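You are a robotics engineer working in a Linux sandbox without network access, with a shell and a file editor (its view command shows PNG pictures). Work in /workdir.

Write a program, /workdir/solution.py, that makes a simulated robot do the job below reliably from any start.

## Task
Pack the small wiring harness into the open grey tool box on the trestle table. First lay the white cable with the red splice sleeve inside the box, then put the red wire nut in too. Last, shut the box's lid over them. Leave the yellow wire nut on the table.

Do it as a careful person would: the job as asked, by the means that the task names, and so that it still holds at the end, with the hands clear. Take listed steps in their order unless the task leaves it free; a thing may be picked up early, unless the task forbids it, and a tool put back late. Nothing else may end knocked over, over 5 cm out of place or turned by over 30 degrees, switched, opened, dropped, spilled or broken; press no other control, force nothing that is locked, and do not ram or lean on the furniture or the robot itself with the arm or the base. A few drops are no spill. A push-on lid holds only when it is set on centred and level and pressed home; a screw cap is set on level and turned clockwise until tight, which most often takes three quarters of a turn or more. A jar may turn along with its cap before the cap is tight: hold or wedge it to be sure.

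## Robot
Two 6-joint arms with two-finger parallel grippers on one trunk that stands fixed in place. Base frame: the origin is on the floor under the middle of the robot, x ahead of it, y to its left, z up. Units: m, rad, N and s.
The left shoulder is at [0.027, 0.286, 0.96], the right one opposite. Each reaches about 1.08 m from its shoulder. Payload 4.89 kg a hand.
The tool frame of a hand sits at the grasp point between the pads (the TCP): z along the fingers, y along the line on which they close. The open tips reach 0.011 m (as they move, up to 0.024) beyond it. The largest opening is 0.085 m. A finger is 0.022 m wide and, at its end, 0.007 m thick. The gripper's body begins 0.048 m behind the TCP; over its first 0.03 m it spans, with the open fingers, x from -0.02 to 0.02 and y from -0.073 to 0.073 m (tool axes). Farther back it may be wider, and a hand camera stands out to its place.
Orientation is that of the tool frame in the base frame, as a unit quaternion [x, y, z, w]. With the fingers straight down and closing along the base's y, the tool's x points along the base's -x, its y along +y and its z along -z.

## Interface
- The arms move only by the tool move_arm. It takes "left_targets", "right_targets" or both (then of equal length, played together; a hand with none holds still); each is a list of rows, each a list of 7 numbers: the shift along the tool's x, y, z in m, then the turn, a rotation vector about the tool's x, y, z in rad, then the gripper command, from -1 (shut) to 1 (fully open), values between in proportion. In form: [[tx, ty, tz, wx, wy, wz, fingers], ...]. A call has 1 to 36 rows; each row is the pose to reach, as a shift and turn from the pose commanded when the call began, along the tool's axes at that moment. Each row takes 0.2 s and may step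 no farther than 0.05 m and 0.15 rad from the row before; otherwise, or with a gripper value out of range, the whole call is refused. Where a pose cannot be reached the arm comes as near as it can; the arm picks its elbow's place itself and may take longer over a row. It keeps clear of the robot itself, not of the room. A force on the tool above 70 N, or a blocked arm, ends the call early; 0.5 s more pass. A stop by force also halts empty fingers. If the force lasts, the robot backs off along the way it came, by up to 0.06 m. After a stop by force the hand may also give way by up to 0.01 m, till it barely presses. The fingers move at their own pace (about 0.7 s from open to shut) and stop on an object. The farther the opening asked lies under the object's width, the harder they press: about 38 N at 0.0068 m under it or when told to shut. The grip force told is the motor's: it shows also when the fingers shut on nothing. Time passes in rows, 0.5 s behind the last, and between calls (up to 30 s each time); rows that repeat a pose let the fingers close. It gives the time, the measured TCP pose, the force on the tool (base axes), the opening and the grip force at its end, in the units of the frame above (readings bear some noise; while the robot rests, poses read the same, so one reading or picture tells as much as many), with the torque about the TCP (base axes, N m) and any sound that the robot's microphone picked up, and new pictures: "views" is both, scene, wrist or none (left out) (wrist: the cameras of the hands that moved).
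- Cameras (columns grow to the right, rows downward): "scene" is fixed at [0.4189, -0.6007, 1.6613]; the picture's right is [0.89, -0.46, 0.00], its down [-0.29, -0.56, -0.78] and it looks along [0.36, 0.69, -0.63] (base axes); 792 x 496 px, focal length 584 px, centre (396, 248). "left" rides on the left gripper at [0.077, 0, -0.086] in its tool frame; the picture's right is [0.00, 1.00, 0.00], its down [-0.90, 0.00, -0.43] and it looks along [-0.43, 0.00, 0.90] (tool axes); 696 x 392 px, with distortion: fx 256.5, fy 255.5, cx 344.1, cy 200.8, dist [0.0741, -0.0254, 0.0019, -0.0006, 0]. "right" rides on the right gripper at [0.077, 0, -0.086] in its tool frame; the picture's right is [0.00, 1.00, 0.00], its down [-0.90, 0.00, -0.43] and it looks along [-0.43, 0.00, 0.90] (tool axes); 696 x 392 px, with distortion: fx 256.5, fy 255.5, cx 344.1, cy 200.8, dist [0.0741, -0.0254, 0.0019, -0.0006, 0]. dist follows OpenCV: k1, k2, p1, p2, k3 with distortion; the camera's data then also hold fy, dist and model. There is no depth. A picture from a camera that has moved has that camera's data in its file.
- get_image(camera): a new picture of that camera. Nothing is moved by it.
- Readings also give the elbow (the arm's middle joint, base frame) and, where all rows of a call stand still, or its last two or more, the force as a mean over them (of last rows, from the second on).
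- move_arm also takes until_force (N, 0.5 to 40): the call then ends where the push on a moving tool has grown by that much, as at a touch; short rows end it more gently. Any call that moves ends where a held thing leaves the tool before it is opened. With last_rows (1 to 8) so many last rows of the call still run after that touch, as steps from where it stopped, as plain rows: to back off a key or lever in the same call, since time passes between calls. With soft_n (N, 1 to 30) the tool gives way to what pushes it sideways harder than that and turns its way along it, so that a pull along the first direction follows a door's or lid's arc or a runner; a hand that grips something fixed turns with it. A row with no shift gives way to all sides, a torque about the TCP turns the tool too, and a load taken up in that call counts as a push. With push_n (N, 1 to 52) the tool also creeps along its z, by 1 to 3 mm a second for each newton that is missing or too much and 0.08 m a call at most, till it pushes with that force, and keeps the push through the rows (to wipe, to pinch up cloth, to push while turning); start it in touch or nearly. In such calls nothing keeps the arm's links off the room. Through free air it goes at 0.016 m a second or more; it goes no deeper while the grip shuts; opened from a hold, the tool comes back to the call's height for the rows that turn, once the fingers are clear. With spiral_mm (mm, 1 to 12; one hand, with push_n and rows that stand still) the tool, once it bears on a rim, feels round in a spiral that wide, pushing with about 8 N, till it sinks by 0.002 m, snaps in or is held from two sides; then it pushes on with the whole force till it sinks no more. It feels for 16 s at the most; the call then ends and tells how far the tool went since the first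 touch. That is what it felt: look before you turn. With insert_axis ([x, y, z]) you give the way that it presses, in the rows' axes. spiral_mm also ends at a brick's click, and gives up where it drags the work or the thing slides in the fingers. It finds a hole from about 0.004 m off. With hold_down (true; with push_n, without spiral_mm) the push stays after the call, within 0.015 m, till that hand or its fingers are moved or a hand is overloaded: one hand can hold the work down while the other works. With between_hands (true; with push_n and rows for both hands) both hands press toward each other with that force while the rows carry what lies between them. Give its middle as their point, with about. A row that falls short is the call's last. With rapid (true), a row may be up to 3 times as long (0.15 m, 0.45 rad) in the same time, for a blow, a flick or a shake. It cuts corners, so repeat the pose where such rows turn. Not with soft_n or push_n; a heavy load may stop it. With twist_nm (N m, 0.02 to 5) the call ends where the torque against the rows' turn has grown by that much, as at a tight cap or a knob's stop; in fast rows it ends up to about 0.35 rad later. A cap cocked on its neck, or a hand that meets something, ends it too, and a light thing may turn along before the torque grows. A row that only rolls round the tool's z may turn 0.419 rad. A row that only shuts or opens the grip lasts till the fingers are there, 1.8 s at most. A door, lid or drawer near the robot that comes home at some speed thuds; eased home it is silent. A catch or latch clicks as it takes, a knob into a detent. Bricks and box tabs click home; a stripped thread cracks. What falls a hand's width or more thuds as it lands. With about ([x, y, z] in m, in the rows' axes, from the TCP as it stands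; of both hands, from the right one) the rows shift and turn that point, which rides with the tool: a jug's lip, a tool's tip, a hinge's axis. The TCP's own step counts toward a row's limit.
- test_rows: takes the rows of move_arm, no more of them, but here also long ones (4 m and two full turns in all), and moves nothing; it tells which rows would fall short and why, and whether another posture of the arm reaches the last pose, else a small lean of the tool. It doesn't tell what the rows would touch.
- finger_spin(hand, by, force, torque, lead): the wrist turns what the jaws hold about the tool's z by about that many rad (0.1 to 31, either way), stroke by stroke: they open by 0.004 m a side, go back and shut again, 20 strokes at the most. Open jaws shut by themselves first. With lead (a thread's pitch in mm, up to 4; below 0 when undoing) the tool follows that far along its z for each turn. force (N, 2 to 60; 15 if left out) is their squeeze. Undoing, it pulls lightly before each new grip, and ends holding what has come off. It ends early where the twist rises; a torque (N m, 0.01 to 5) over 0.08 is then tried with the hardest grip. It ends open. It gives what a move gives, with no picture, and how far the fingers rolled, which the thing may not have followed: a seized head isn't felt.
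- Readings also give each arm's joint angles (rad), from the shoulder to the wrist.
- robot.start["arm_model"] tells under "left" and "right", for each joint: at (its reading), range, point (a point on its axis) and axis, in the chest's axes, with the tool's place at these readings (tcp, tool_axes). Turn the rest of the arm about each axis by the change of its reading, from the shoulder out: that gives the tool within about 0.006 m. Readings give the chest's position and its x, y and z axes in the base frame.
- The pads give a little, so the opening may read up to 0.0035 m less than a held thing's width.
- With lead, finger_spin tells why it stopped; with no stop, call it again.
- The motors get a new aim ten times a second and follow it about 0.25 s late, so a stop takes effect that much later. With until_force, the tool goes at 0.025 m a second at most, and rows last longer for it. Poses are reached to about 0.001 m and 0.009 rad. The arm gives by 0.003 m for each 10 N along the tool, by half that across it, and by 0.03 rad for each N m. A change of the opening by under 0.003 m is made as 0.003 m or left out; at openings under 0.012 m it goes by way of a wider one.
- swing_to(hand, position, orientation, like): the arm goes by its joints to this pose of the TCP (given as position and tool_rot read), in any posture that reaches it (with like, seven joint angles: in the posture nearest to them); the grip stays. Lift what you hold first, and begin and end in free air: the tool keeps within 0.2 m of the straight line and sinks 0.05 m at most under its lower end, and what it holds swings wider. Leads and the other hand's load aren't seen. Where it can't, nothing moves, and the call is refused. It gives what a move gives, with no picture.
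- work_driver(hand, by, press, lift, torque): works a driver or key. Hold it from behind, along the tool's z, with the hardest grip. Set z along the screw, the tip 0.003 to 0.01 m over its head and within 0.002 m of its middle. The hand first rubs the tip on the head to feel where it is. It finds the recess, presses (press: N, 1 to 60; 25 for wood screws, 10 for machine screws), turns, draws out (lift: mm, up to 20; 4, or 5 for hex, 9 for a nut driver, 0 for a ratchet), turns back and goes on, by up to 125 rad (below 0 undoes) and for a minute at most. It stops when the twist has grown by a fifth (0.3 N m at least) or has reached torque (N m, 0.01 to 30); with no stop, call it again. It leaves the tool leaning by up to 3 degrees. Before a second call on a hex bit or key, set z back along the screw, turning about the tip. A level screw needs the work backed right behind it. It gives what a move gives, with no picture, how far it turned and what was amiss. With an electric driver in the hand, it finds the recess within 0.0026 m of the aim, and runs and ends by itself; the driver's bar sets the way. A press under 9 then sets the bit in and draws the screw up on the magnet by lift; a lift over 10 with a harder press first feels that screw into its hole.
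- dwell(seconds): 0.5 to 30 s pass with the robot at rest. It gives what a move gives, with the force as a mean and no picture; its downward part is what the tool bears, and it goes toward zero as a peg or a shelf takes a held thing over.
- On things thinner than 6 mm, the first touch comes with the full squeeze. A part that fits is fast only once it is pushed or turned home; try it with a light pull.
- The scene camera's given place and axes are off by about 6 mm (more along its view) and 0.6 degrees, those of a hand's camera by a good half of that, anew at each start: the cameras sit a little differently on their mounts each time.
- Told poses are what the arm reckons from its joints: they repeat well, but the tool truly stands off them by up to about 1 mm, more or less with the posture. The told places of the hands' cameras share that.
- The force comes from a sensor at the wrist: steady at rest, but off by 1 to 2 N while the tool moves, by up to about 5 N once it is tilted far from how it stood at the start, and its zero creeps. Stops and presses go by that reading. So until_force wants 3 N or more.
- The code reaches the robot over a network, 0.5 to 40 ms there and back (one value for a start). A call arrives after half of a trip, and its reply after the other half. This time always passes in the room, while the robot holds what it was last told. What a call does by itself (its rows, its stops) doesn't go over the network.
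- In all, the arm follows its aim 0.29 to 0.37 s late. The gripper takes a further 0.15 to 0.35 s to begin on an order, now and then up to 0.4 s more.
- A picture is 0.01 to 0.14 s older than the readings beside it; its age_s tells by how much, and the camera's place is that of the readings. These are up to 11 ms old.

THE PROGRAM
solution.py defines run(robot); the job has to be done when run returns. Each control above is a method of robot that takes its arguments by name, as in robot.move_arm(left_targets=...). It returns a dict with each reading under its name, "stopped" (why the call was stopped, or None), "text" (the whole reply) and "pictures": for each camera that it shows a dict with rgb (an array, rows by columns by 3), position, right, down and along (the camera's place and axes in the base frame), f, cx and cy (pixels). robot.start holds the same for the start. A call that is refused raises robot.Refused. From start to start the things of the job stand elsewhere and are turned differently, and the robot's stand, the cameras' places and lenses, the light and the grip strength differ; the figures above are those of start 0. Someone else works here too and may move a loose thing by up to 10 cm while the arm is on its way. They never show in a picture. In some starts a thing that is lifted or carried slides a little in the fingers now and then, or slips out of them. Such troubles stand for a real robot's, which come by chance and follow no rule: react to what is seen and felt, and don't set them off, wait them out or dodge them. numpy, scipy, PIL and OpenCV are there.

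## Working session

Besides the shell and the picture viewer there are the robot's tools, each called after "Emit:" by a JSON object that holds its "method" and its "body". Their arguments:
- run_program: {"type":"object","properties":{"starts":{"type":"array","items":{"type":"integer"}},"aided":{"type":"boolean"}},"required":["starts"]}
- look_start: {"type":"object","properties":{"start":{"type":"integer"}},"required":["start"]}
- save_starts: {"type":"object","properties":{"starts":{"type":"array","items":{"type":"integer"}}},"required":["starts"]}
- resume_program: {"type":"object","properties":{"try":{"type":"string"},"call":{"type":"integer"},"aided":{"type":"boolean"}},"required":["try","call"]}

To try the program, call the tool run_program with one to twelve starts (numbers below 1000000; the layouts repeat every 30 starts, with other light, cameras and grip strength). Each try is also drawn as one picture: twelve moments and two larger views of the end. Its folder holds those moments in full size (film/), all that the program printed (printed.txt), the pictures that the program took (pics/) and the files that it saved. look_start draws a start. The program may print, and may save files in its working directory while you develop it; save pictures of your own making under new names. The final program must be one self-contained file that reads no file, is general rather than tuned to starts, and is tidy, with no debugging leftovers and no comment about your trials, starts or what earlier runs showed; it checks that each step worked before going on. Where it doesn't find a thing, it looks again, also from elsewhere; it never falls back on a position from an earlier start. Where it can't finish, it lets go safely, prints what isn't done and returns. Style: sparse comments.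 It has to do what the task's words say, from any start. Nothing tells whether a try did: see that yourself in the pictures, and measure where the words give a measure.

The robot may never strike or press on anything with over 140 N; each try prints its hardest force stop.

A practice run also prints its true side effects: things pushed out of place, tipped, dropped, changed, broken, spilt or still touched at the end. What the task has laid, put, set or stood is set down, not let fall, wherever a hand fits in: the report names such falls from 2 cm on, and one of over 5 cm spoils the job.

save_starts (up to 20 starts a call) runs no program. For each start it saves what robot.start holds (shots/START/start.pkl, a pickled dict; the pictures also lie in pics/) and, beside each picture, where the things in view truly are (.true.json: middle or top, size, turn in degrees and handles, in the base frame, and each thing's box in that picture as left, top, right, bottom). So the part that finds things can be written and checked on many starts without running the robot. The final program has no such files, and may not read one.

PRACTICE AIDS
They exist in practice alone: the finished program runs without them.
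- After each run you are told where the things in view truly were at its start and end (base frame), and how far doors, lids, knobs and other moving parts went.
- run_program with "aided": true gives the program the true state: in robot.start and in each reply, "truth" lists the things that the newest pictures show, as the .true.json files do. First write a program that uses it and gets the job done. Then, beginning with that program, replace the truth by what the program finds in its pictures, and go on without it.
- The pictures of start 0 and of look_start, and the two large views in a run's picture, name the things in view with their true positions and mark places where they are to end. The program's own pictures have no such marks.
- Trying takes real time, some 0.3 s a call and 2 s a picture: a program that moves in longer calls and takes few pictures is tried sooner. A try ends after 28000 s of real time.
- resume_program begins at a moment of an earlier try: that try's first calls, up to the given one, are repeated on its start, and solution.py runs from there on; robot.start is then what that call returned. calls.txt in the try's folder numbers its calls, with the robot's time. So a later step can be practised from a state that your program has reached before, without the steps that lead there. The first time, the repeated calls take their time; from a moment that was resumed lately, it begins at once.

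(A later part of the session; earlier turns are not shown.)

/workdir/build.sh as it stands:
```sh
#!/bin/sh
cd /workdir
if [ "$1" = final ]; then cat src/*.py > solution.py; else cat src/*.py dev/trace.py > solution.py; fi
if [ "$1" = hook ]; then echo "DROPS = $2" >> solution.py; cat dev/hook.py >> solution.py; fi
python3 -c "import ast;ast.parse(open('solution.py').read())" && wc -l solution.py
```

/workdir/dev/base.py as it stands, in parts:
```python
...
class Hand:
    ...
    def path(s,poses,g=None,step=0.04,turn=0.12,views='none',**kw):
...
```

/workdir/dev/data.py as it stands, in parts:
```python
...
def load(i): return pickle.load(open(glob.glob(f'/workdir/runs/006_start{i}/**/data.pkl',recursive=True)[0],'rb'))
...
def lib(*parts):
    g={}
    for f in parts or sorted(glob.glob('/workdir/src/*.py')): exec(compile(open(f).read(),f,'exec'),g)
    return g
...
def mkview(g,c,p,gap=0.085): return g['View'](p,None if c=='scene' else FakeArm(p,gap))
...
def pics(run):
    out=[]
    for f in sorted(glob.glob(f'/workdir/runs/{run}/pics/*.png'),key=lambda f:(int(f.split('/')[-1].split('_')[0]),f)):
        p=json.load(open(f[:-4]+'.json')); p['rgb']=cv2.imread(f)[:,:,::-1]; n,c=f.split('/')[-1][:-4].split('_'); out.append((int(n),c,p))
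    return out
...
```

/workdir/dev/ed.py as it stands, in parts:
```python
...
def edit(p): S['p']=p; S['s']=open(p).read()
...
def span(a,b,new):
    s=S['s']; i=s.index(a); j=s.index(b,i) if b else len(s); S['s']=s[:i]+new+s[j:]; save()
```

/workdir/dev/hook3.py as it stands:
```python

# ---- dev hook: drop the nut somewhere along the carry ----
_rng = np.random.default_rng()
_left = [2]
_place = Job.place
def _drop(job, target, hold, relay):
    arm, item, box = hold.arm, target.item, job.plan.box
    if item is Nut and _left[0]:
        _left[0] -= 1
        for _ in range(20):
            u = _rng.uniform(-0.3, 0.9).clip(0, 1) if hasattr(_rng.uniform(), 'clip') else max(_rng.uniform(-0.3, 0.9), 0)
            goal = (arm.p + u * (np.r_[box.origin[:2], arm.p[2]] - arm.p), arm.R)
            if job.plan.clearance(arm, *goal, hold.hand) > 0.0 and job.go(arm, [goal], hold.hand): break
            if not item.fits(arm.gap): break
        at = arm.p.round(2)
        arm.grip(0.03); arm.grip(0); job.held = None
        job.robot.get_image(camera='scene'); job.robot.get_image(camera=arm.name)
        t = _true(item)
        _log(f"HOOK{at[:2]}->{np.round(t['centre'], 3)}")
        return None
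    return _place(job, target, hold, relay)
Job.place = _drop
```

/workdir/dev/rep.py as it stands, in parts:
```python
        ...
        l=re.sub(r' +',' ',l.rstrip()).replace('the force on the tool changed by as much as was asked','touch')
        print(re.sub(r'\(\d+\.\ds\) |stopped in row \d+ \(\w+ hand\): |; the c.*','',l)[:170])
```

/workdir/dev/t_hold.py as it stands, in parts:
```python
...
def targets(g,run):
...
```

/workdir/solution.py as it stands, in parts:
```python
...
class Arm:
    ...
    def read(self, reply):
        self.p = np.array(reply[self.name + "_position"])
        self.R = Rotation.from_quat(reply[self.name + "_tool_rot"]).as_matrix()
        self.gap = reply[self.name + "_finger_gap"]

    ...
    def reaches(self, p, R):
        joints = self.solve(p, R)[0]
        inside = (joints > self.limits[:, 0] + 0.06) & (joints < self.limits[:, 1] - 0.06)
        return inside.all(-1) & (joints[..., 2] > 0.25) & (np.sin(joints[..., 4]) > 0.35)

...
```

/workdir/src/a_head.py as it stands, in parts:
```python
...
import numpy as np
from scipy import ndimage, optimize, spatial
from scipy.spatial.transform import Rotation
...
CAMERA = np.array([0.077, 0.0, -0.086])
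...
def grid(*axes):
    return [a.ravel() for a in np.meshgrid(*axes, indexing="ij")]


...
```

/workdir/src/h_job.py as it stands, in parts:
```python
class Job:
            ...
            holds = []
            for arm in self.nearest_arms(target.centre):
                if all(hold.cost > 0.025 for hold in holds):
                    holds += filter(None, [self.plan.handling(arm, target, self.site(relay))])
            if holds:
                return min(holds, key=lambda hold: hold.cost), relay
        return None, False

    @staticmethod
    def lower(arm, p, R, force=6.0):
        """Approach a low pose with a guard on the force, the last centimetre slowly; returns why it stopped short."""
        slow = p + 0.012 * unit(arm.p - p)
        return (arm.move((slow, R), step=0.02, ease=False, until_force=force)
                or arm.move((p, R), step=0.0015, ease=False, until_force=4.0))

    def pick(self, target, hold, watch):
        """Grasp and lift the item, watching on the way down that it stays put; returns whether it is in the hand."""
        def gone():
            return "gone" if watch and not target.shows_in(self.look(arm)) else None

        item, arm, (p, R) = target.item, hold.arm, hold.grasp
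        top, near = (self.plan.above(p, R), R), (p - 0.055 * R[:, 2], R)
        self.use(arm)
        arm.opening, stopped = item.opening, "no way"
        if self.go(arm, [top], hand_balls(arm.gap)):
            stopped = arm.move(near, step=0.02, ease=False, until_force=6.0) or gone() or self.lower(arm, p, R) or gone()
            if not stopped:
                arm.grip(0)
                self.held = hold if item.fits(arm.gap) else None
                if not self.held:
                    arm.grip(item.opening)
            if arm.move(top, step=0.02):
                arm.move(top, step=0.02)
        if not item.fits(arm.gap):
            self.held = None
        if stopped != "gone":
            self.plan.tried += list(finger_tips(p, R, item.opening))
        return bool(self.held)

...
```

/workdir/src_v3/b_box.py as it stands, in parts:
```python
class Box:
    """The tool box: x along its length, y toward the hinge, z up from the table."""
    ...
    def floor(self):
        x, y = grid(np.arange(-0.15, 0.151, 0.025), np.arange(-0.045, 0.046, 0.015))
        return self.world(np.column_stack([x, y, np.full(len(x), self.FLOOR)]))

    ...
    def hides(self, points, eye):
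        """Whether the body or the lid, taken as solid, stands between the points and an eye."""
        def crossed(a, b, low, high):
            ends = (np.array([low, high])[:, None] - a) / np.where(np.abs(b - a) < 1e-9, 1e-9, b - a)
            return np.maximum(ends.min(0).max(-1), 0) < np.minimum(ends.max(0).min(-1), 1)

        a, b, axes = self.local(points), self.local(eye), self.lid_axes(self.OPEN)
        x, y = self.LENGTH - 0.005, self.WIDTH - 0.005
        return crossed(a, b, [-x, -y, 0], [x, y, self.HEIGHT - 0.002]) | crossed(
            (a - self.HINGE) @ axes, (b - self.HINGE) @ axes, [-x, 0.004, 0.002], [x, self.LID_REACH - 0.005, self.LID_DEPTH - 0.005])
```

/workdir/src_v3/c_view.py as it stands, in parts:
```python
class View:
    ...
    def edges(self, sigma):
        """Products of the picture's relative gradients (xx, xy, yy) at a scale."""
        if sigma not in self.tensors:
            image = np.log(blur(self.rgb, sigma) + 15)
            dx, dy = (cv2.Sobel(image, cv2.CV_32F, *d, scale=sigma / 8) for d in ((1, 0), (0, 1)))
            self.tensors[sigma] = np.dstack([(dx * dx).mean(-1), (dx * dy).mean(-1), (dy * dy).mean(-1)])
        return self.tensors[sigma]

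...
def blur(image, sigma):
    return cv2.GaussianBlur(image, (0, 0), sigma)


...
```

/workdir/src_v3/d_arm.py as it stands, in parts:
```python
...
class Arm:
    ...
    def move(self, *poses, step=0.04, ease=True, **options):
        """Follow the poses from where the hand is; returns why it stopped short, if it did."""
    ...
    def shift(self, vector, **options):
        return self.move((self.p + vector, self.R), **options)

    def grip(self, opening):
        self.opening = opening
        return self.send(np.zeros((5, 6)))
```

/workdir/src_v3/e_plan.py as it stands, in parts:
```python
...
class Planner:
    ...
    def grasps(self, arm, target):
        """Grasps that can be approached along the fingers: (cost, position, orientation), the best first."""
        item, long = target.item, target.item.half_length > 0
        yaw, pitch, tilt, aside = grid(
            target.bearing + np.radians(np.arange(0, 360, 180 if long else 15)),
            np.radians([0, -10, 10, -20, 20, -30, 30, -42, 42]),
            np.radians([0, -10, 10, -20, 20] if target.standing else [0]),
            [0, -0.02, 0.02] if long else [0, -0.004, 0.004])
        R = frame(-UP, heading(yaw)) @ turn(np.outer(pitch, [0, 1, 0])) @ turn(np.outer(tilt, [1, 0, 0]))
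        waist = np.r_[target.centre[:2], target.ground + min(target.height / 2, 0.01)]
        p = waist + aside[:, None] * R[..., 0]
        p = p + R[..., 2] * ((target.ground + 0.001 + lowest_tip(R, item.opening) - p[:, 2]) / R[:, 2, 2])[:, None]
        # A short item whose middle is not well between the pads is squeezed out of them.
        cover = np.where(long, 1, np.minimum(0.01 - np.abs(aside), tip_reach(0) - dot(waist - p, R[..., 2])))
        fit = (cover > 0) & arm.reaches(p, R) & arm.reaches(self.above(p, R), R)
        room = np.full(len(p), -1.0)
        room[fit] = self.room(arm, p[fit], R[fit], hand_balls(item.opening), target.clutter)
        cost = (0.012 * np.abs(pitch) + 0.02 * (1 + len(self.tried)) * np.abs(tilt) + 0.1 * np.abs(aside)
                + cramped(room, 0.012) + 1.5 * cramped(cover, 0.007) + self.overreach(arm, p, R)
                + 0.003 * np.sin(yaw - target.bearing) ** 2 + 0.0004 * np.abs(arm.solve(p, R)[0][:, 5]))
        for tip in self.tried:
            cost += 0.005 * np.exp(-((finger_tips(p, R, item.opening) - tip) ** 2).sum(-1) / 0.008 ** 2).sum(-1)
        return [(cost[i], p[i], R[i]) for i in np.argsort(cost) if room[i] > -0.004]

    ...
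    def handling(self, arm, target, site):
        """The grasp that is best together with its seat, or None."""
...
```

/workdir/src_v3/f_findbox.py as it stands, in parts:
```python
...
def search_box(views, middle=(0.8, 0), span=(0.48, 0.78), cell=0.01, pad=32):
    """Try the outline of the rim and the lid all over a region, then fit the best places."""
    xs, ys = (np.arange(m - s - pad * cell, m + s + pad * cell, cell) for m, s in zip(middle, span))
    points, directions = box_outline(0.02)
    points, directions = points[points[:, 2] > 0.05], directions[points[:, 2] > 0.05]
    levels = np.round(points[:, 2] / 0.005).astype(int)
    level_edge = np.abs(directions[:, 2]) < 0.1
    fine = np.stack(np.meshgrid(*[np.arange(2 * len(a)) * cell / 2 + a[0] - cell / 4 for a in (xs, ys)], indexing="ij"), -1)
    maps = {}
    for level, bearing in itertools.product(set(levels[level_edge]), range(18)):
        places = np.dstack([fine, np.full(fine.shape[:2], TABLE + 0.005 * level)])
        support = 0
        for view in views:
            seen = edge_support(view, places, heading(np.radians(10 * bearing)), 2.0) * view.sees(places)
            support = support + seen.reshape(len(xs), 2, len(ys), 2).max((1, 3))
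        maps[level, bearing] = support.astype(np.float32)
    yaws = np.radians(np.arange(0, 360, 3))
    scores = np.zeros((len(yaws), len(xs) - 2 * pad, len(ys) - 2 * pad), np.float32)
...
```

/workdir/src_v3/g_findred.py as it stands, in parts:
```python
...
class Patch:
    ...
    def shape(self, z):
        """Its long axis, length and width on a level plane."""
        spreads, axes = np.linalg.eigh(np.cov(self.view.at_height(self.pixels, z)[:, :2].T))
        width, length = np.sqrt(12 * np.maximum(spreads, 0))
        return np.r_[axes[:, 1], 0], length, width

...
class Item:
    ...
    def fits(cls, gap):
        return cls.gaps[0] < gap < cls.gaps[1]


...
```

View /workdir/view/a.png

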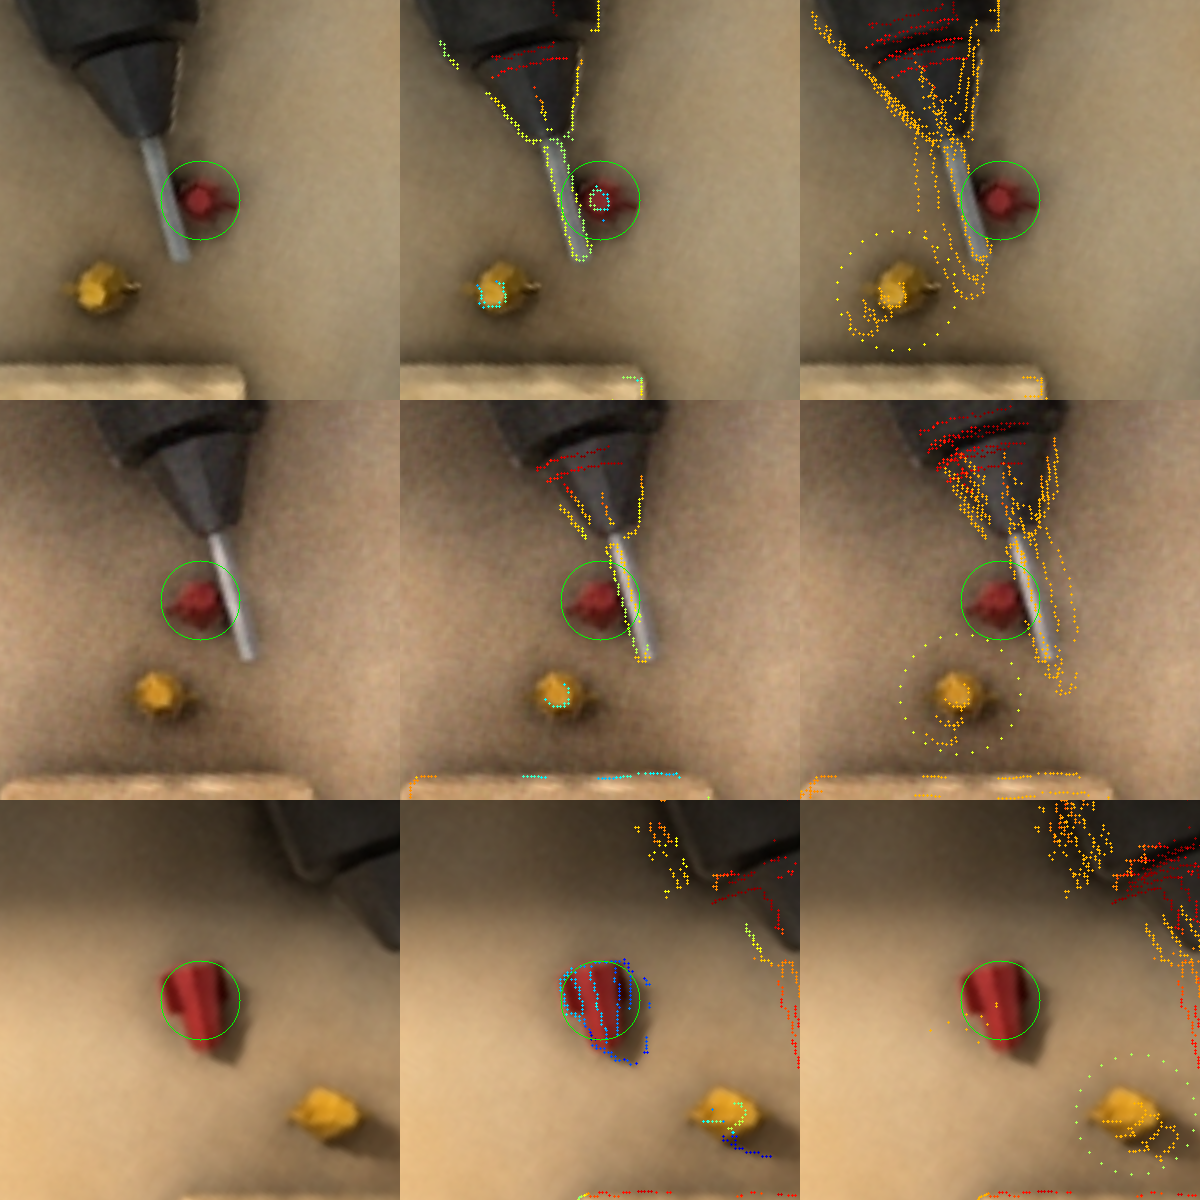

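```bash
cd /workdir; python3 - <<'E'
import sys; sys.path.insert(0,'dev'); from ed import *
edit('src/e_plan.py')
rep("[0, -0.02, 0.02] if long else [0, -0.004, 0.004])","[0, -0.02, 0.02] if long else [0, -0.003, 0.003])")
rep("+ 0.1 * np.abs(aside)\n","+ 0.003 * (aside != 0)\n")
edit('src/h_job.py')
rep("""    def pick(self, target, hold, watch):""",'''    def take(self, arm, item):
        """Shut the fingers and ease the item off its place; puts it back and opens if it is missed or caught on something."""
        p, R = arm.p, arm.R
        arm.grip(0)
        if item.fits(arm.gap):
            arm.shift(-0.003 * R[:, 2])
            if not arm.shift(-0.04 * R[:, 2], step=0.005, ease=False, until_force=3.5):
                return True
            arm.move((p, R), step=0.003, ease=False, until_force=10.0)
        arm.grip(item.opening)
        return False

    def pick(self, target, hold, watch):''')
rep("""            if not stopped:
                arm.grip(0)
                self.held = hold if item.fits(arm.gap) else None
                if not self.held:
                    arm.grip(item.opening)
""","""            self.held = hold if not stopped and self.take(arm, item) else None
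""")
E
cd dev; cat > t_nuts.py <<'E'
from t_hold import *
import pickle
old=lib(*sorted(glob.glob('/workdir/src_v3/*.py')))
N=pickle.load(open('/tmp/nuts.pkl','rb')); part=int(sys.argv[1])
for run,n,pose,d in N[part::2]:
    class Rb: start=pickle.load(open(f'/workdir/shots/{int(run.split("start")[1])%30}/start.pkl','rb'))
    outs=[]
    for g in (old,new):
        t=g['Target'].__new__(g['Target']); vars(t).update(d); t.item=g['Nut']
        pl=g['Planner'](); pl.box=box=g['Box'](*pose); hs=[]
        for name in ('left','right'):
            if all(h.cost>0.025 for h in hs): hs+=filter(None,[pl.handling(g['Arm'](Rb,name),t,(box.floor(),np.zeros((0,3))))])
        if not hs: outs.append(('none',0)); continue
        h=min(hs,key=lambda h:h.cost); p,R=h.grasp; w=(np.r_[t.centre[:2],t.ground+min(t.height/2,.01)]-p)@R
        room=pl.room(h.arm,p[None],R[None],g['hand_balls'](0.036),t.clutter)[0]
        outs.append((f'{h.arm.name[0]} c{h.cost*1000:.0f} p{np.degrees(np.arcsin(R[2,0])):.0f} t{np.degrees(np.arcsin(R[2,1])):.0f} x{w[0]*1000:.0f} d{24-w[2]*1000:.1f} room{room*1000:.0f}',abs(w[0])))
    if outs[0][0]!=outs[1][0] or outs[1][1]>0.001: print(run[4:],n,'S' if t.standing else 'L',outs[0][0],'|',outs[1][0],flush=True)
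E
(python3 t_nuts.py 0 > /tmp/a.txt & python3 t_nuts.py 1 > /tmp/b.txt; wait); cat /tmp/a.txt /tmp/b.txt
```

```text
start157 113 S l c12 p-10 t0 x4 d7.9 room6 | l c15 p-10 t0 x3 d7.7 room6
start171 171 S r c15 p-10 t0 x-4 d6.5 room3 | r c20 p-10 t0 x-3 d6.7 room2
start164 178 L l c58 p-20 t0 x-4 d1.5 room-2 | l c63 p-20 t0 x-3 d1.8 room-3
start153 212 L r c45 p-30 t0 x4 d3.5 room-4 | r c50 p-30 t0 x3 d2.9 room-4
start153 251 L r c39 p-30 t0 x4 d3.5 room-2 | r c43 p-30 t0 x3 d2.9 room-2
start153 242 S l c11 p0 t0 x-4 d9.0 room5 | l c15 p0 t0 x-3 d9.0 room4
start200 51 S l c19 p0 t0 x4 d9.0 room2 | l c24 p0 t0 x3 d9.0 room1
start205 80 S l c20 p-20 t0 x4 d7.0 room8 | l c24 p-20 t0 x3 d6.7 room7
start191 105 S l c45 p-10 t-10 x-4 d2.2 room-4 | l c47 p-10 t-10 x-3 d2.4 room-3
start198 51 S l c10 p-10 t0 x-4 d6.5 room8 | l c13 p-10 t0 x-3 d6.7 room7
start203 52 S l c10 p20 t0 x-4 d7.0 room9 | l c11 p-20 t0 x0 d5.6 room9
start206 105 S l c32 p-30 t-9 x4 d2.0 room3 | l c38 p-30 t-9 x3 d1.5 room3
start188 75 S l c20 p0 t0 x-4 d9.0 room3 | l c25 p0 t0 x-3 d9.0 room2
start194 51 S l c20 p0 t0 x-4 d9.0 room5 | l c22 p0 t0 x0 d9.0 room4
start210 55 S r c18 p-20 t0 x-4 d4.1 room5 | r c19 p-20 t0 x-3 d4.5 room6
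start183 77 S l c7 p0 t0 x-4 d9.0 room8 | l c9 p-10 t0 x0 d7.2 room8
start189 51 S l c12 p0 t0 x-4 d9.0 room8 | l c13 p10 t0 x-0 d7.2 room8
start201 55 S r c15 p0 t0 x-4 d9.0 room3 | r c20 p0 t0 x-3 d9.0 room2
start204 53 S l c12 p-10 t0 x4 d7.9 room7 | l c14 p10 t0 x0 d7.2 room5
start210 56 S r c17 p-20 t0 x-4 d4.1 room6 | r c18 p-20 t0 x-3 d4.5 room6
start201 55 S r c18 p-10 t0 x-4 d6.5 room2 | r c23 p-10 t0 x-3 d6.7 room1
start187 52 S l c10 p-10 t0 x4 d7.9 room9 | l c11 p-10 t0 x0 d7.2 room7
start196 52 S l c20 p-10 t0 x4 d7.9 room1 | l c25 p10 t0 x-0 d7.2 room0
start196 110 L l c10 p-20 t0 x4 d4.4 room9 | l c12 p-20 t0 x0 d2.9 room10
start196 164 L l c14 p-10 t0 x4 d5.4 room5 | l c18 p-10 t0 x0 d4.7 room4
start208 151 L l c18 p-20 t0 x4 d4.4 room6 | l c23 p-20 t0 x3 d4.0 room6
start157 141 L r c36 p-30 t0 x4 d3.5 room-1 | r c40 p-30 t0 x3 d2.9 room-1
start164 150 S l c17 p10 t0 x4 d6.5 room8 | l c20 p10 t0 x3 d6.7 room7
start153 183 S l c9 p-10 t0 x-4 d6.5 room10 | l c10 p-10 t0 x0 d7.2 room7
start153 232 L r c45 p-30 t0 x4 d3.5 room-4 | r c45 p-30 t0 x3 d2.9 room-3
start157 137 S l c10 p-10 t0 x4 d7.9 room9 | l c11 p-10 t0 x-0 d7.2 room8
start201 55 S r c18 p-10 t0 x-4 d6.5 room3 | r c23 p-10 t0 x-3 d6.7 room2
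start209 78 S l c13 p-10 t0 x4 d7.9 room5 | l c16 p-10 t0 x3 d7.7 room5
start191 78 S l c26 p-10 t-10 x4 d3.6 room3 | l c31 p-10 t-10 x3 d3.4 room2
start206 82 S l c29 p-20 t0 x4 d7.0 room-0 | l c30 p-20 t0 x0 d5.6 room-2
start207 53 S l c34 p-10 t0 x4 d7.9 room7 | l c38 p-10 t0 x3 d7.7 room6
start240 85 S r c19 p-20 t-9 x4 d2.7 room9 | r c19 p-20 t0 x0 d5.6 room3
start204 76 S l c13 p-20 t0 x4 d7.0 room12 | l c12 p-20 t0 x0 d5.6 room11
start195 138 L l c14 p-30 t0 x4 d3.5 room12 | l c15 p-20 t0 x-0 d2.9 room8
start196 86 L l c21 p-20 t0 x4 d4.4 room5 | l c22 p-20 t0 x0 d2.9 room5
start196 140 L r c33 p-20 t0 x-4 d1.5 room1 | r c33 p-30 t0 x0 d1.2 room1
start202 53 S l c11 p-10 t0 x4 d7.9 room8 | l c13 p-10 t0 x0 d7.2 room6
start208 53 S l c23 p-10 t0 x4 d7.9 room4 | l c26 p-10 t0 x3 d7.7 room3
start208 121 L l c21 p-20 t0 x4 d4.4 room10 | l c25 p-20 t0 x3 d4.0 room11
start208 171 L l c22 p-20 t0 x4 d4.4 room8 | l c23 p-20 t0 x0 d2.9 room10
```

```bash
cd /workdir; python3 - <<'E'
import sys; sys.path.insert(0,'dev'); from ed import *
edit('src/h_job.py')
span("    def take(","    def pick(",'''    @staticmethod
    def take(arm, item):
        """Grip the item and ease it off its place; if it is caught on something, put it back. Returns whether it came."""
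        p, R = arm.p, arm.R
        arm.grip(0)
        if item.fits(arm.gap):
            arm.shift(-0.003 * R[:, 2])
            if not arm.shift(-0.04 * R[:, 2], step=0.005, ease=False, until_force=3.5):
                return True
        if item.fits(arm.gap):
            arm.move((p, R), step=0.003, ease=False, until_force=10.0)
        arm.grip(item.opening)
        return False

''')
E
./build.sh final; awk 'length>124{print FILENAME": "FNR": "length": "$0}' src/*.py; python3 -m pyflakes solution.py 2>&1 | head
```

```text
1261 solution.py
src/b_box.py: 66: 134:             (a - self.HINGE) @ axes, (b - self.HINGE) @ axes, [-x, 0.004, 0.002], [x, self.LID_REACH - 0.005, self.LID_DEPTH - 0.005])
src/c_view.py: 7: 125:         self.K = np.array([[picture["f"], 0, picture["cx"]], [0, picture.get("fy", picture["f"]), picture["cy"]], [0, 0, 1]])
src/c_view.py: 103: 126:         errors = np.array([np.where(other[..., 3] > 0.99, blur(((other - first)[..., :3] ** 2).sum(-1), 2.0) / energy, np.nan)
src/e_plan.py: 195: 131:         along, first, last, roll = grid(np.arange(-0.15, 0.151, 0.05), np.radians([0, 8, 16, 22, 28, 34, 40]), np.radians([0, 15]),
src/e_plan.py: 213: 141:         fit = (room > 0.004) & (self.clearance(arm, *entry, hand) > 0.008) & arm.reaches(*seat) & (np.abs(np.diff(rolls, axis=0)) < 1).all(0)
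src/f_findbox.py: 7: 128:     for x, r, d in ((Box.LENGTH + 0.001, Box.LID_REACH, 0), (Box.LENGTH - 0.003, Box.LID_REACH - 0.003, Box.LID_DEPTH - 0.003)):
src/f_findbox.py: 24: 126:     xx, xy, yy = np.moveaxis(cv2.remap(view.edges(sigma), maps, None, cv2.INTER_LINEAR).reshape(*pixels.shape[:-1], 3), -1, 0)
src/f_findbox.py: 91: 125:         for point, direction, level in zip(points[level_edge] @ axes.T, directions[level_edge] @ axes.T, levels[level_edge]):
src/g_findred.py: 140: 136:     fit = np.linalg.lstsq(np.vstack([*rows, np.diag(trust)]), np.r_[sides.ravel(), trust * [0, 0, height or 0, 0, 0, 0]], rcond=None)[0]
src/h_job.py: 84: 125:             fresh = [(p, R) for p, R in viewpoints if all(np.linalg.norm((p + R @ CAMERA - eye)[:2]) > 0.04 for eye in used)]
src/h_job.py: 127: 129:                 support = sum(max([r for r, other in view if np.linalg.norm(other - place) < 0.035], default=0) for view in seen)
python3.13: No module named pyflakes
```

```bash
cd /workdir; python3 - <<'E'
import sys; sys.path.insert(0,'dev'); from ed import *
edit('src/b_box.py')
span("        x, y = self.LENGTH - 0.005, self.WIDTH - 0.005\n",None,'''        x, y = self.LENGTH - 0.005, self.WIDTH - 0.005
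        body = [-x, -y, 0], [x, y, self.HEIGHT - 0.002]
        lid = [-x, 0.004, 0.002], [x, self.LID_REACH - 0.005, self.LID_DEPTH - 0.005]
        return crossed(a, b, *body) | crossed((a - self.HINGE) @ axes, (b - self.HINGE) @ axes, *lid)


''')
edit('src/c_view.py')
rep("""        self.K = np.array([[picture["f"], 0, picture["cx"]], [0, picture.get("fy", picture["f"]), picture["cy"]], [0, 0, 1]])
""","""        fx, fy = picture["f"], picture.get("fy", picture["f"])
        self.K = np.array([[fx, 0, picture["cx"]], [0, fy, picture["cy"]], [0, 0, 1]])
""")
rep("""        errors = np.array([np.where(other[..., 3] > 0.99, blur(((other - first)[..., :3] ** 2).sum(-1), 2.0) / energy, np.nan)
                           for other in others])
""","""        errors = np.array([blur(((other - first)[..., :3] ** 2).sum(-1), 2.0) / energy for other in others])
        errors[np.array([other[..., 3] <= 0.99 for other in others])] = np.nan
""")
edit('src/e_plan.py')
rep("""        along, first, last, roll = grid(np.arange(-0.15, 0.151, 0.05), np.radians([0, 8, 16, 22, 28, 34, 40]), np.radians([0, 15]),
                                        np.radians(np.arange(0, 360, 15)))
""","""        along, first, last, roll = grid(
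            np.arange(-0.15, 0.151, 0.05), np.radians([0, 8, 16, 22, 28, 34, 40]), np.radians([0, 15]),
            np.radians(np.arange(0, 360, 15)))
""")
rep("""& arm.reaches(*seat) & (np.abs(np.diff(rolls, axis=0)) < 1).all(0)
""","""& arm.reaches(*seat)
        fit &= (np.abs(np.diff(rolls, axis=0)) < 1).all(0)
""")
edit('src/f_findbox.py')
rep("""    for x, r, d in ((Box.LENGTH + 0.001, Box.LID_REACH, 0), (Box.LENGTH - 0.003, Box.LID_REACH - 0.003, Box.LID_DEPTH - 0.003)):
""","""    top = np.array([Box.LENGTH, Box.LID_REACH, Box.LID_DEPTH]) - 0.003
    for x, r, d in ((Box.LENGTH + 0.001, Box.LID_REACH, 0), top):
""")
rep("""    xx, xy, yy = np.moveaxis(cv2.remap(view.edges(sigma), maps, None, cv2.INTER_LINEAR).reshape(*pixels.shape[:-1], 3), -1, 0)
""","""    products = cv2.remap(view.edges(sigma), maps, None, cv2.INTER_LINEAR)
    xx, xy, yy = np.moveaxis(products.reshape(*pixels.shape[:-1], 3), -1, 0)
""")
rep("""    points, directions = points[points[:, 2] > 0.05], directions[points[:, 2] > 0.05]
    levels = np.round(points[:, 2] / 0.005).astype(int)
    level_edge = np.abs(directions[:, 2]) < 0.1
""","""    high_and_level = (points[:, 2] > 0.05) & (np.abs(directions[:, 2]) < 0.1)
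    points, directions = points[high_and_level], directions[high_and_level]
    levels = np.round(points[:, 2] / 0.005).astype(int)
""")
rep("set(levels[level_edge])","set(levels)")
rep("zip(points[level_edge] @ axes.T, directions[level_edge] @ axes.T, levels[level_edge])","zip(points @ axes.T, directions @ axes.T, levels)")
edit('src/g_findred.py')
rep("""    fit = np.linalg.lstsq(np.vstack([*rows, np.diag(trust)]), np.r_[sides.ravel(), trust * [0, 0, height or 0, 0, 0, 0]], rcond=None)[0]
""","""    prior = trust * [0, 0, height or 0, 0, 0, 0]
    fit = np.linalg.lstsq(np.vstack([*rows, np.diag(trust)]), np.r_[sides.ravel(), prior], rcond=None)[0]
""")
edit('src/h_job.py')
rep("""            fresh = [(p, R) for p, R in viewpoints if all(np.linalg.norm((p + R @ CAMERA - eye)[:2]) > 0.04 for eye in used)]
""","""            fresh = [(p, R) for p, R in viewpoints
                     if all(np.linalg.norm((p + R @ CAMERA - eye)[:2]) > 0.04 for eye in used)]
""")
rep("""                support = sum(max([r for r, other in view if np.linalg.norm(other - place) < 0.035], default=0) for view in seen)
""","""                support = sum(max([r for r, other in view if np.linalg.norm(other - place) < 0.035], default=0)
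                              for view in seen)
""")
edit('src/a_head.py')
rep("from scipy import ndimage, optimize, spatial","from scipy import ndimage, spatial")
E
grep -n "optimize" src/*.py; ./build.sh final; awk 'length>121{print FILENAME": "FNR": "length}' src/*.py
python3 - <<'E'
import ast,re,collections
src=open('/workdir/solution.py').read(); t=ast.parse(src)
names=[n.name for n in ast.walk(t) if isinstance(n,(ast.FunctionDef,ast.ClassDef))]+[n.id for n in ast.walk(t) if isinstance(n,ast.Name) and isinstance(n.ctx,ast.Store)]+[n.attr for n in ast.walk(t) if isinstance(n,ast.Attribute) and isinstance(n.ctx,ast.Store)]
print([n for n in set(names) if len(re.findall(r'\b'+n+r'\b',src))<2])
E
cd dev; python3 - <<'E'
from t_hold import *
old=lib(*sorted(glob.glob('/workdir/src_v3/*.py')))
run='027_start208'
for g in (old,new):
    n,box,t=next(targets(g,run)); V=[mkview(g,c,p) for n,c,p in pics(run) if 2<=n<=12]
    f=g['search_box'](V); print(t.centre,len(t.clutter),t.clutter.mean(0),f[0][0].pose,f[0][1],f[1][1])
E
```

```text
1270 solution.py
src/d_arm.py: 23: 123
src/e_plan.py: 122: 122
src/e_plan.py: 160: 122
src/f_findbox.py: 80: 124
src/h_job.py: 176: 122
src/h_job.py: 253: 122
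['run']
[0.947 0.132 0.781] 4848 [0.949 0.102 0.824] [ 0.675 -0.116  1.554] 0.4058280091069292 0.25176555775488274
[0.947 0.132 0.781] 4848 [0.949 0.102 0.824] [ 0.675 -0.116  1.554] 0.4058280091069292 0.25176555775488274
```

```bash
cd /workdir; ./build.sh; cat dev/hook3.py >> solution.py
```

```text
1341 solution.py
```

Emit:
{"method": "run_program", "body": {"starts": [187,208,180,191], "aided": true}}

```text
start 187: the program ran to its end; ended at 484 s after 223 calls; force stops 0; side effects: none; picture: runs/028_start187/film.png
truly, at the start (base frame, m): sleeved cable splice middle [0.686, 0.339, 0.78], turned 125.0 degrees; tool box middle [0.69, -0.15, 0.836], turned -90.0 degrees; wire nut middle [0.977, 0.232, 0.788], turned 70.0 degrees; tool box lid middle [0.865, -0.15, 0.992], turned to 105.0 degrees (shut 0.0, open 105.0)
truly, at the end (base frame, m): sleeved cable splice middle [0.679, -0.098, 0.784], turned 121.0 degrees; tool box middle [0.69, -0.15, 0.836], turned -90.0 degrees; wire nut middle [0.688, -0.224, 0.792], turned 123.0 degrees; tool box lid middle [0.689, -0.15, 0.942], turned to -0.0 degrees (shut 0.0, open 105.0)
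truly, parts that move: tool box lid turns from 0 (shut) to 105 (open) degrees: 105 at the start, -0 to 105 on the way, -0 at the end; screw gun chuck turns from 0 (shut) to 360 (open) degrees: -0 at the start, -0 to -0 on the way, -0 at the end; screw gun direction switch slides from 0 (shut) to 8 (open) mm: 0 at the start, 0 to 0 on the way, 0 at the end; third cleat screw slides from 0 (shut) to 16 (open) mm: -0 at the start, -0 to -0 on the way, -0 at the end; screw gun trigger slides from 0 (shut) to 8 (open) mm: -0 at the start, -0 to -0 on the way, -0 at the end; second cleat screw slides from 0 (shut) to 10 (open) mm: 0 at the start, 0 to 0 on the way, 0 at the end; pack five release button turns from 0 (shut) to 12 (open) degrees: -0 at the start, -0 to -0 on the way, -0 at the end; first cleat screw slides from 0 (shut) to 10 (open) mm: 0 at the start, 0 to 0 on the way, 0 at the end

start 208: the program ran to its end; ended at 615 s after 269 calls; force stops 0; side effects: none; picture: runs/028_start208/film.png
truly, at the start (base frame, m): sleeved cable splice middle [0.723, 0.295, 0.78], turned 169.0 degrees; tool box middle [0.674, -0.117, 0.836], turned 89.0 degrees; wire nut middle [0.945, 0.13, 0.788], turned -49.0 degrees; tool box lid middle [0.499, -0.114, 0.992], turned to 105.0 degrees (shut 0.0, open 105.0)
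truly, at the end (base frame, m): sleeved cable splice middle [0.659, -0.043, 0.784], turned 88.0 degrees; tool box middle [0.674, -0.117, 0.836], turned 89.0 degrees; wire nut middle [0.623, -0.161, 0.786], turned -50.0 degrees; tool box lid middle [0.675, -0.117, 0.942], turned to -0.0 degrees (shut 0.0, open 105.0)
truly, parts that move: tool box lid turns from 0 (shut) to 105 (open) degrees: 105 at the start, -0 to 105 on the way, -0 at the end; screw gun chuck turns from 0 (shut) to 360 (open) degrees: -0 at the start, -0 to 0.9 on the way, 0.9 at the end; screw gun direction switch slides from 0 (shut) to 8 (open) mm: 0 at the start, 0 to 0 on the way, 0 at the end; screw gun trigger slides from 0 (shut) to 8 (open) mm: -0 at the start, -0 to -0 on the way, -0 at the end; third cleat screw slides from 0 (shut) to 16 (open) mm: -0 at the start, -0 to -0 on the way, -0 at the end; second cleat screw slides from 0 (shut) to 10 (open) mm: 0 at the start, 0 to 0 on the way, 0 at the end; first cleat screw slides from 0 (shut) to 10 (open) mm: 0 at the start, 0 to 0 on the way, 0 at the end; pack five release button turns from 0 (shut) to 12 (open) degrees: -0 at the start, -0 to -0 on the way, -0 at the end

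start 180: the program ran to its end; ended at 983 s after 409 calls; force stops 0; side effects: screw gun chuck was changed; table wirenut1 was dropped, not set down; wire nut was let fall 15 cm into its place; picture: runs/028_start180/film.png
truly, at the start (base frame, m): sleeved cable splice middle [0.391, 0.118, 0.78], turned 92.0 degrees; tool box middle [0.889, -0.047, 0.836], turned 4.0 degrees; wire nut middle [0.671, 0.273, 0.788], turned 99.0 degrees; tool box lid middle [0.876, 0.127, 0.992], turned to 105.0 degrees (shut 0.0, open 105.0)
truly, at the end (base frame, m): sleeved cable splice middle [0.922, -0.038, 0.784], turned 3.0 degrees; tool box middle [0.894, -0.043, 0.837], turned 3.0 degrees; wire nut middle [0.673, 0.334, 0.782], turned 50.0 degrees; tool box lid middle [0.885, 0.132, 0.992], turned to 105.0 degrees (shut 0.0, open 105.0); mesh tape roll middle [0.34, 0.48, 0.851], turned 90.0 degrees
truly, parts that move: tool box lid turns from 0 (shut) to 105 (open) degrees: 105 at the start, 105 to 105 on the way, 105 at the end; screw gun chuck turns from 0 (shut) to 360 (open) degrees: -0 at the start, -3.9 to 111.4 on the way, 111.4 at the end; second cleat screw slides from 0 (shut) to 10 (open) mm: 0 at the start, 0 to 0 on the way, 0 at the end; first cleat screw slides from 0 (shut) to 10 (open) mm: 0 at the start, 0 to 0 on the way, 0 at the end; third cleat screw slides from 0 (shut) to 16 (open) mm: -0 at the start, -0 to -0 on the way, -0 at the end; screw gun trigger slides from 0 (shut) to 8 (open) mm: -0 at the start, -0 to -0 on the way, -0 at the end; pack five release button turns from 0 (shut) to 12 (open) degrees: -0 at the start, -0 to -0 on the way, -0 at the end; screw gun direction switch slides from 0 (shut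) to 8 (open) mm: 0 at the start, 0 to 0 on the way, 0 at the end
Not done: put the red wire nut in, shut the lid (the red wire nut could not be picked up)

start 191: the program ran to its end; ended at 564 s after 277 calls; force stops 0; side effects: table wirenut1 was dropped, not set down; wire nut was let fall 17 cm into its place; picture: runs/028_start191/film.png
truly, at the start (base frame, m): sleeved cable splice middle [0.696, 0.166, 0.78], turned -104.0 degrees; tool box middle [0.69, -0.15, 0.836], turned -90.0 degrees; wire nut middle [0.942, 0.12, 0.788], turned 63.0 degrees; tool box lid middle [0.865, -0.15, 0.992], turned to 105.0 degrees (shut 0.0, open 105.0)
truly, at the end (base frame, m): sleeved cable splice middle [0.693, -0.098, 0.784], turned -121.0 degrees; tool box middle [0.69, -0.15, 0.837], turned -90.0 degrees; wire nut middle [1.059, 0.038, 0.782], turned -54.0 degrees; tool box lid middle [0.865, -0.15, 0.992], turned to 105.0 degrees (shut 0.0, open 105.0)
truly, parts that move: tool box lid turns from 0 (shut) to 105 (open) degrees: 105 at the start, 105 to 105 on the way, 105 at the end; screw gun chuck turns from 0 (shut) to 360 (open) degrees: -0 at the start, -0 to -0 on the way, 0 at the end; screw gun direction switch slides from 0 (shut) to 8 (open) mm: 0 at the start, 0 to 0 on the way, 0 at the end; screw gun trigger slides from 0 (shut) to 8 (open) mm: -0 at the start, -0 to -0 on the way, -0 at the end; pack five release button turns from 0 (shut) to 12 (open) degrees: -0 at the start, -0 to -0 on the way, -0 at the end; third cleat screw slides from 0 (shut) to 16 (open) mm: -0 at the start, -0 to -0 on the way, -0 at the end; second cleat screw slides from 0 (shut) to 10 (open) mm: 0 at the start, 0 to 0 on the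 way, 0 at the end; first cleat screw slides from 0 (shut) to 10 (open) mm: 0 at the start, 0 to 0 on the way, 0 at the end
Not done: put the red wire nut in, shut the lid (the red wire nut could not be picked up)
```

```bash
cd /workdir; python3 dev/brief.py 028
```

```text
028_start180 box[3, 3] L C l- r7 g12 set | L N l- r22 g16 thud g0 HOOK[0.63 0.22]->[0.666 0.218 0.782] L N l- r33 g27 TOUCH3@227 L m-none L L L N l- r39 g17 TOUCH3@322 L N l- r61 TOUCH6@375 TOUCH8@376 RAKE L N l- r50 g17 TOUCH3@424 TOUCH10@426 L N l- r38 g17 TOUCH3@488 L m-none L L L L N l- r41 TOUCH6@576 TOUCH8@577 RAKE L m-none L L L N l- r42 g26 TOUCH3@661 L N l- r57 g6 TOUCH3@728 L N l- r- l48 r- TOUCH6@786 TOUCH6@787 RAKE L N l- r- l44 r- TOUCH6@831 L N l- r- l55 r- TOUCH6@871 L N l- r- l64 r- TOUCH6@915 RAKE L N l- r- l36 r- g23 thud g0 HOOK[0.75 0.22]->[0.673 0.334 0.782] Not done: put the red wire nut in, shut the lid (the red wire nut could not be picked up)
028_start187 box[-3, 2] L C l2 g12 set | L N l12 g24 thud g0 HOOK[0.91 0.18]->[0.97 0.181 0.788] L L N l9 g15 thud g0 HOOK[ 0.78 -0.02]->[ 0.747 -0.058 0.786] L L N0.779 l16 g29 SLIP@249z0.97 thud nogo L L N0.779 r11 g24 TOUCH6@311 NOSET TOUCH6@327 SLIP@331z0.90 NOSET L L m-none L L N0.779 r1 g17 set | click shut 
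028_start191 box[2, 1] L C l1 g12 set | L N l30 r- g24 thud g0 HOOK[0.92 0.16]->[0.997 0.181 0.782] L L N l16 g23 thud g0 HOOK[0.93 0.18]->[1.059 0.038 0.782] L L L H L N l- r- l- r- norake L N l- r- l- r- norake L N l- r- l- r- norake L N l- r- l- r- norake L N l- r- l- r- norake L N l- r- l- r- norake L N l- r- l- r- norake L N l- r- l- r- norake L N l- r- l- r- norake L N l- r- l- r- norake L N l- r- l- r- norake L N l- r- l- r- norake Not done: put the red wire nut in, shut the lid (the red wire nut could not be picked up)
028_start208 box[0, 0] L C l12 g12 set | L N l30 r- g16 TOUCH3@137 L N l46 r- g17 TOUCH3@182 L N l50 r- TOUCH4@226 TOUCH6@228 TOUCH8@230 RAKE L N l38 r- g17 TOUCH3@278 L N l- r- l- r- TOUCH4@325 TOUCH6@326 RAKE L N l29 r- g17 TOUCH3@374 L N l42 r- g17 thud g0 HOOK[0.82 0.04]->[0.952 0.161 0.782] L L L N l34 r- g29 thud g0 HOOK[0.78 0.01]->[0.835 0.088 0.782] L L N l23 g19 set | click shut 
```

```bash
cd /workdir; for s in 208 180; do grep -E "measure|handling.*cost|grip|until_force|rakes" runs/028_start$s/log.txt | sed -E 's/ +/ /g; s/stopped in row/row/; s/the red wire nut//; s/\(..?\..s\)//' | cut -c1-175 | sed -n 6,34p; echo; done
```

```text
[ 111.4] handling  left [0.947 0.1316 0.8015] z [ 0.17 0.02 -0.98] y [ 0.12 -0.99 0. ] cost 30.9
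[ 135.1] grip 0 -> 0.0158 [0.9468 0.1314 0.8021]
[ 137.6] . left {'until_force': 3.5} [0.9442 0.1306 0.8188] F [-0.2 0.1 -1.3] gap 0.0158 row 5 (left hand): the force on the tool changed by as much as was asked; the c []
[ 141.6] grip 0.036 -> 0.0356 [0.9463 0.1318 0.8023]
[ 161.4] measure   [0.941 0.1307 0.7812] r 1.00 yaw 165 ground 0.775 miss 0.4 pts 4257 ERR [ 3. 1.7 -6.8]
[ 161.4] handling  left [0.9411 0.1307 0.8015] z [ 0.17 0. -0.98] y [-0. 1. 0.] cost 46.6
[ 180.3] grip 0 -> 0.0166 [0.941 0.1304 0.8016]
[ 182.8] . left {'until_force': 3.5} [0.9385 0.1305 0.8185] F [-0.5 0. 0. ] gap 0.0166 row 5 (left hand): the force on the tool changed by as much as was asked; the c []
[ 186.8] grip 0.036 -> 0.036 [0.9409 0.1304 0.8018]
[ 210.7] measure   [0.9403 0.1308 0.7815] r 1.00 yaw 163 ground 0.775 miss 0.7 pts 5340 ERR [ 2.3 1.8 -6.5]
[ 210.7] handling  left [0.9404 0.1308 0.8015] z [ 0.17 -0.01 -0.98] y [0.03 1. 0. ] cost 50.9
[ 210.7] rakes  left 7 [0.917 0.1277 0.8039] [0.9716 0.1569 0.8039] z [ 0.16 -0.3 -0.94] y [ 0.28 0.93 -0.25]
[ 226.6] . left {'until_force': 4.0} [0.9161 0.129 0.8268] F [-0.6 0.7 1.4] gap 0.0 row 9 (left hand): the force on the tool changed by as much as was asked; the c []
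[ 228.1] . left {'until_force': 6.0} [0.9161 0.129 0.8267] F [-0.6 0.3 1.6] gap 0.0 row 5 (left hand): the force on the tool changed by as much as was asked; the c []
[ 230.1] . left {'until_force': 8.0} [0.9292 0.1369 0.8281] F [1.1 1.1 1.8] gap 0.0 row 7 (left hand): the force on the tool changed by as much as was asked; the c []
[ 255.2] measure   [0.9391 0.1309 0.7813] r 1.00 yaw 163 ground 0.775 miss 0.5 pts 4482 ERR [ 1.1 1.9 -6.7]
[ 255.2] handling  left [0.9392 0.1309 0.8015] z [ 0.17 -0.01 -0.98] y [0.04 1. 0. ] cost 38.8
[ 276.0] grip 0 -> 0.0166 [0.9393 0.1313 0.8014]
[ 278.6] . left {'until_force': 3.5} [0.9363 0.1312 0.8192] F [-0.4 0. -0.3] gap 0.0166 row 6 (left hand): the force on the tool changed by as much as was asked; the c []
[ 282.9] grip 0.036 -> 0.0356 [0.9386 0.1314 0.8006]
[ 306.8] measure   [0.9397 0.132 0.7812] r 1.00 yaw 168 ground 0.775 miss 0.3 pts 5178 ERR [ 2.7 2. -6.8]
[ 306.8] rakes  left 4 [0.921 0.1462 0.8039] [0.9543 0.0939 0.8039] z [ 0.29 0.18 -0.94] y [-0.95 0.21 -0.25]
[ 325.0] . left {'until_force': 4.0} [0.9198 0.1455 0.8283] F [0.5 0.3 2. ] gap 0.0 row 8 (left hand): the force on the tool changed by as much as was asked; the c []
[ 326.5] . left {'until_force': 6.0} [0.9195 0.1454 0.8282] F [-0.3 0.4 1.8] gap 0.0 row 5 (left hand): the force on the tool changed by as much as was asked; the c []
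[ 352.8] measure   [0.9394 0.1322 0.7814] r 1.00 yaw 166 ground 0.775 miss 0.5 pts 5082 ERR [ 2.4 2.2 -6.6]
[ 352.8] handling  left [0.9395 0.1322 0.8015] z [ 0.17 0. -0.98] y [-0.02 1. 0. ] cost 29.9
[ 372.3] grip 0 -> 0.0166 [0.9389 0.1317 0.8018]
[ 374.8] . left {'until_force': 3.5} [0.936 0.132 0.819] F [-0.5 -0.2 -0.2] gap 0.0166 row 5 (left hand): the force on the tool changed by as much as was asked; the c []
[ 378.8] grip 0.036 -> 0.036 [0.9391 0.1317 0.8016]

[ 123.0] measure   [0.671 0.2728 0.7808] r 1.00 yaw 101 ground 0.775 miss 0.6 pts 7128 ERR [ 0. -0.2 -7.2]
[ 123.0] handling  right [0.6675 0.2676 0.8023] z [ 0.19 0.28 -0.94] y [-0.83 0.56 0. ] cost 22.0
[ 154.4] grip 0 -> 0.0157 [0.6682 0.2672 0.8025]
[ 163.7] grip 0.03 -> 0.0305 [0.6316 0.2158 0.9749]
[ 166.0] grip 0 -> 0.0 [0.6316 0.2158 0.9749]
[ 192.1] measure   [0.6618 0.2147 0.7822] r 1.00 yaw 177 ground 0.775 miss 1.7 pts 5280 ERR [-4.2 -3.3 0.2]
[ 192.1] handling  right [0.6571 0.2105 0.8023] z [ 0.25 0.23 -0.94] y [-0.67 0.74 0. ] cost 33.9
[ 225.1] grip 0 -> 0.0269 [0.6561 0.211 0.8027]
[ 227.4] . right {'until_force': 3.5} [0.6544 0.2081 0.813 ] F [ 0.2 -1.3 -1.2] gap 0.0269 row 4 (right hand): the force on the tool changed by as much as was asked; the []
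[ 231.1] grip 0.036 -> 0.0361 [0.6568 0.2106 0.8029]
[ 260.2] measure   at [0.658 0.2098 0.782 ] rating 0.89: none
[ 290.3] measure   [0.6639 0.2221 0.7801] r 1.00 yaw 125 ground 0.775 miss 3.4 pts 5088 ERR [-4.1 1.1 -1.9]
[ 290.3] handling  right [0.6615 0.2205 0.8015] z [ 0.14 0.1 -0.98] y [-0.57 0.82 0. ] cost 39.4
[ 320.4] grip 0 -> 0.0168 [0.6597 0.2204 0.8013]
[ 322.6] . right {'until_force': 3.5} [0.6592 0.2197 0.8066] F [-3.3 -2.2 -3.8] gap 0.0168 row 4 (right hand): the force on the tool changed by as much as was asked; the []
[ 326.7] grip 0.036 -> 0.0364 [0.6614 0.221 0.8028]
[ 355.5] measure   [0.6725 0.2336 0.782 ] r 1.00 yaw -169 ground 0.775 miss 1.7 pts 5775 ERR [-0.5 0.6 0. ]
[ 355.5] handling  right [0.6689 0.2333 0.8055] z [ 0.19 0.16 -0.97] y [-0.98 0.1 -0.17] cost 61.1
[ 355.5] rakes  left 153 [0.6533 0.22 0.8039] [0.6882 0.2713 0.8039] z [ 0.28 -0.19 -0.94] y [ 0.18 -0.95 0.25]
[ 375.0] . left {'until_force': 6.0} [0.6531 0.2191 0.8217] F [ 0.6 -1.8 2.2] gap 0.0 row 5 (left hand): the force on the tool changed by as much as was asked; the c []
[ 376.2] . left {'until_force': 8.0} [0.654 0.221 0.8231] F [0.7 0.4 4.2] gap 0.0 row 3 (left hand): the force on the tool changed by as much as was asked; the c []
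[ 396.5] measure   [0.6722 0.2335 0.7819] r 1.00 yaw -156 ground 0.775 miss 0.8 pts 4917 ERR [-0.8 0.5 -0.1]
[ 396.5] handling  right [0.665 0.2342 0.8023] z [ 0.34 -0.04 -0.94] y [0.11 0.99 0. ] cost 50.3
[ 422.2] grip 0 -> 0.0168 [0.6646 0.2347 0.8052]
[ 424.9] . right {'until_force': 3.5} [0.659 0.2335 0.8188] F [ 0.2 -3.2 -2.1] gap 0.0084 row 6 (right hand): the force on the tool changed by as much as was asked; the []
[ 426.4] . right {'until_force': 10.0} [0.6615 0.2347 0.8159] F [ 2.4 -1. 0.3] gap 0.0081 row 5 (right hand): the force on the tool changed by as much as was asked; the []
[ 428.7] grip 0.036 -> 0.0364 [0.66 0.2352 0.816 ]
[ 456.1] measure   [0.6607 0.2378 0.781 ] r 1.00 yaw -137 ground 0.775 miss 1.5 pts 5982 ERR [-4.3 1.8 -1. ]
[ 456.1] handling  right [0.6582 0.2364 0.8015] z [ 0.15 0.08 -0.98] y [-0.48 0.88 0. ] cost 38.0
```

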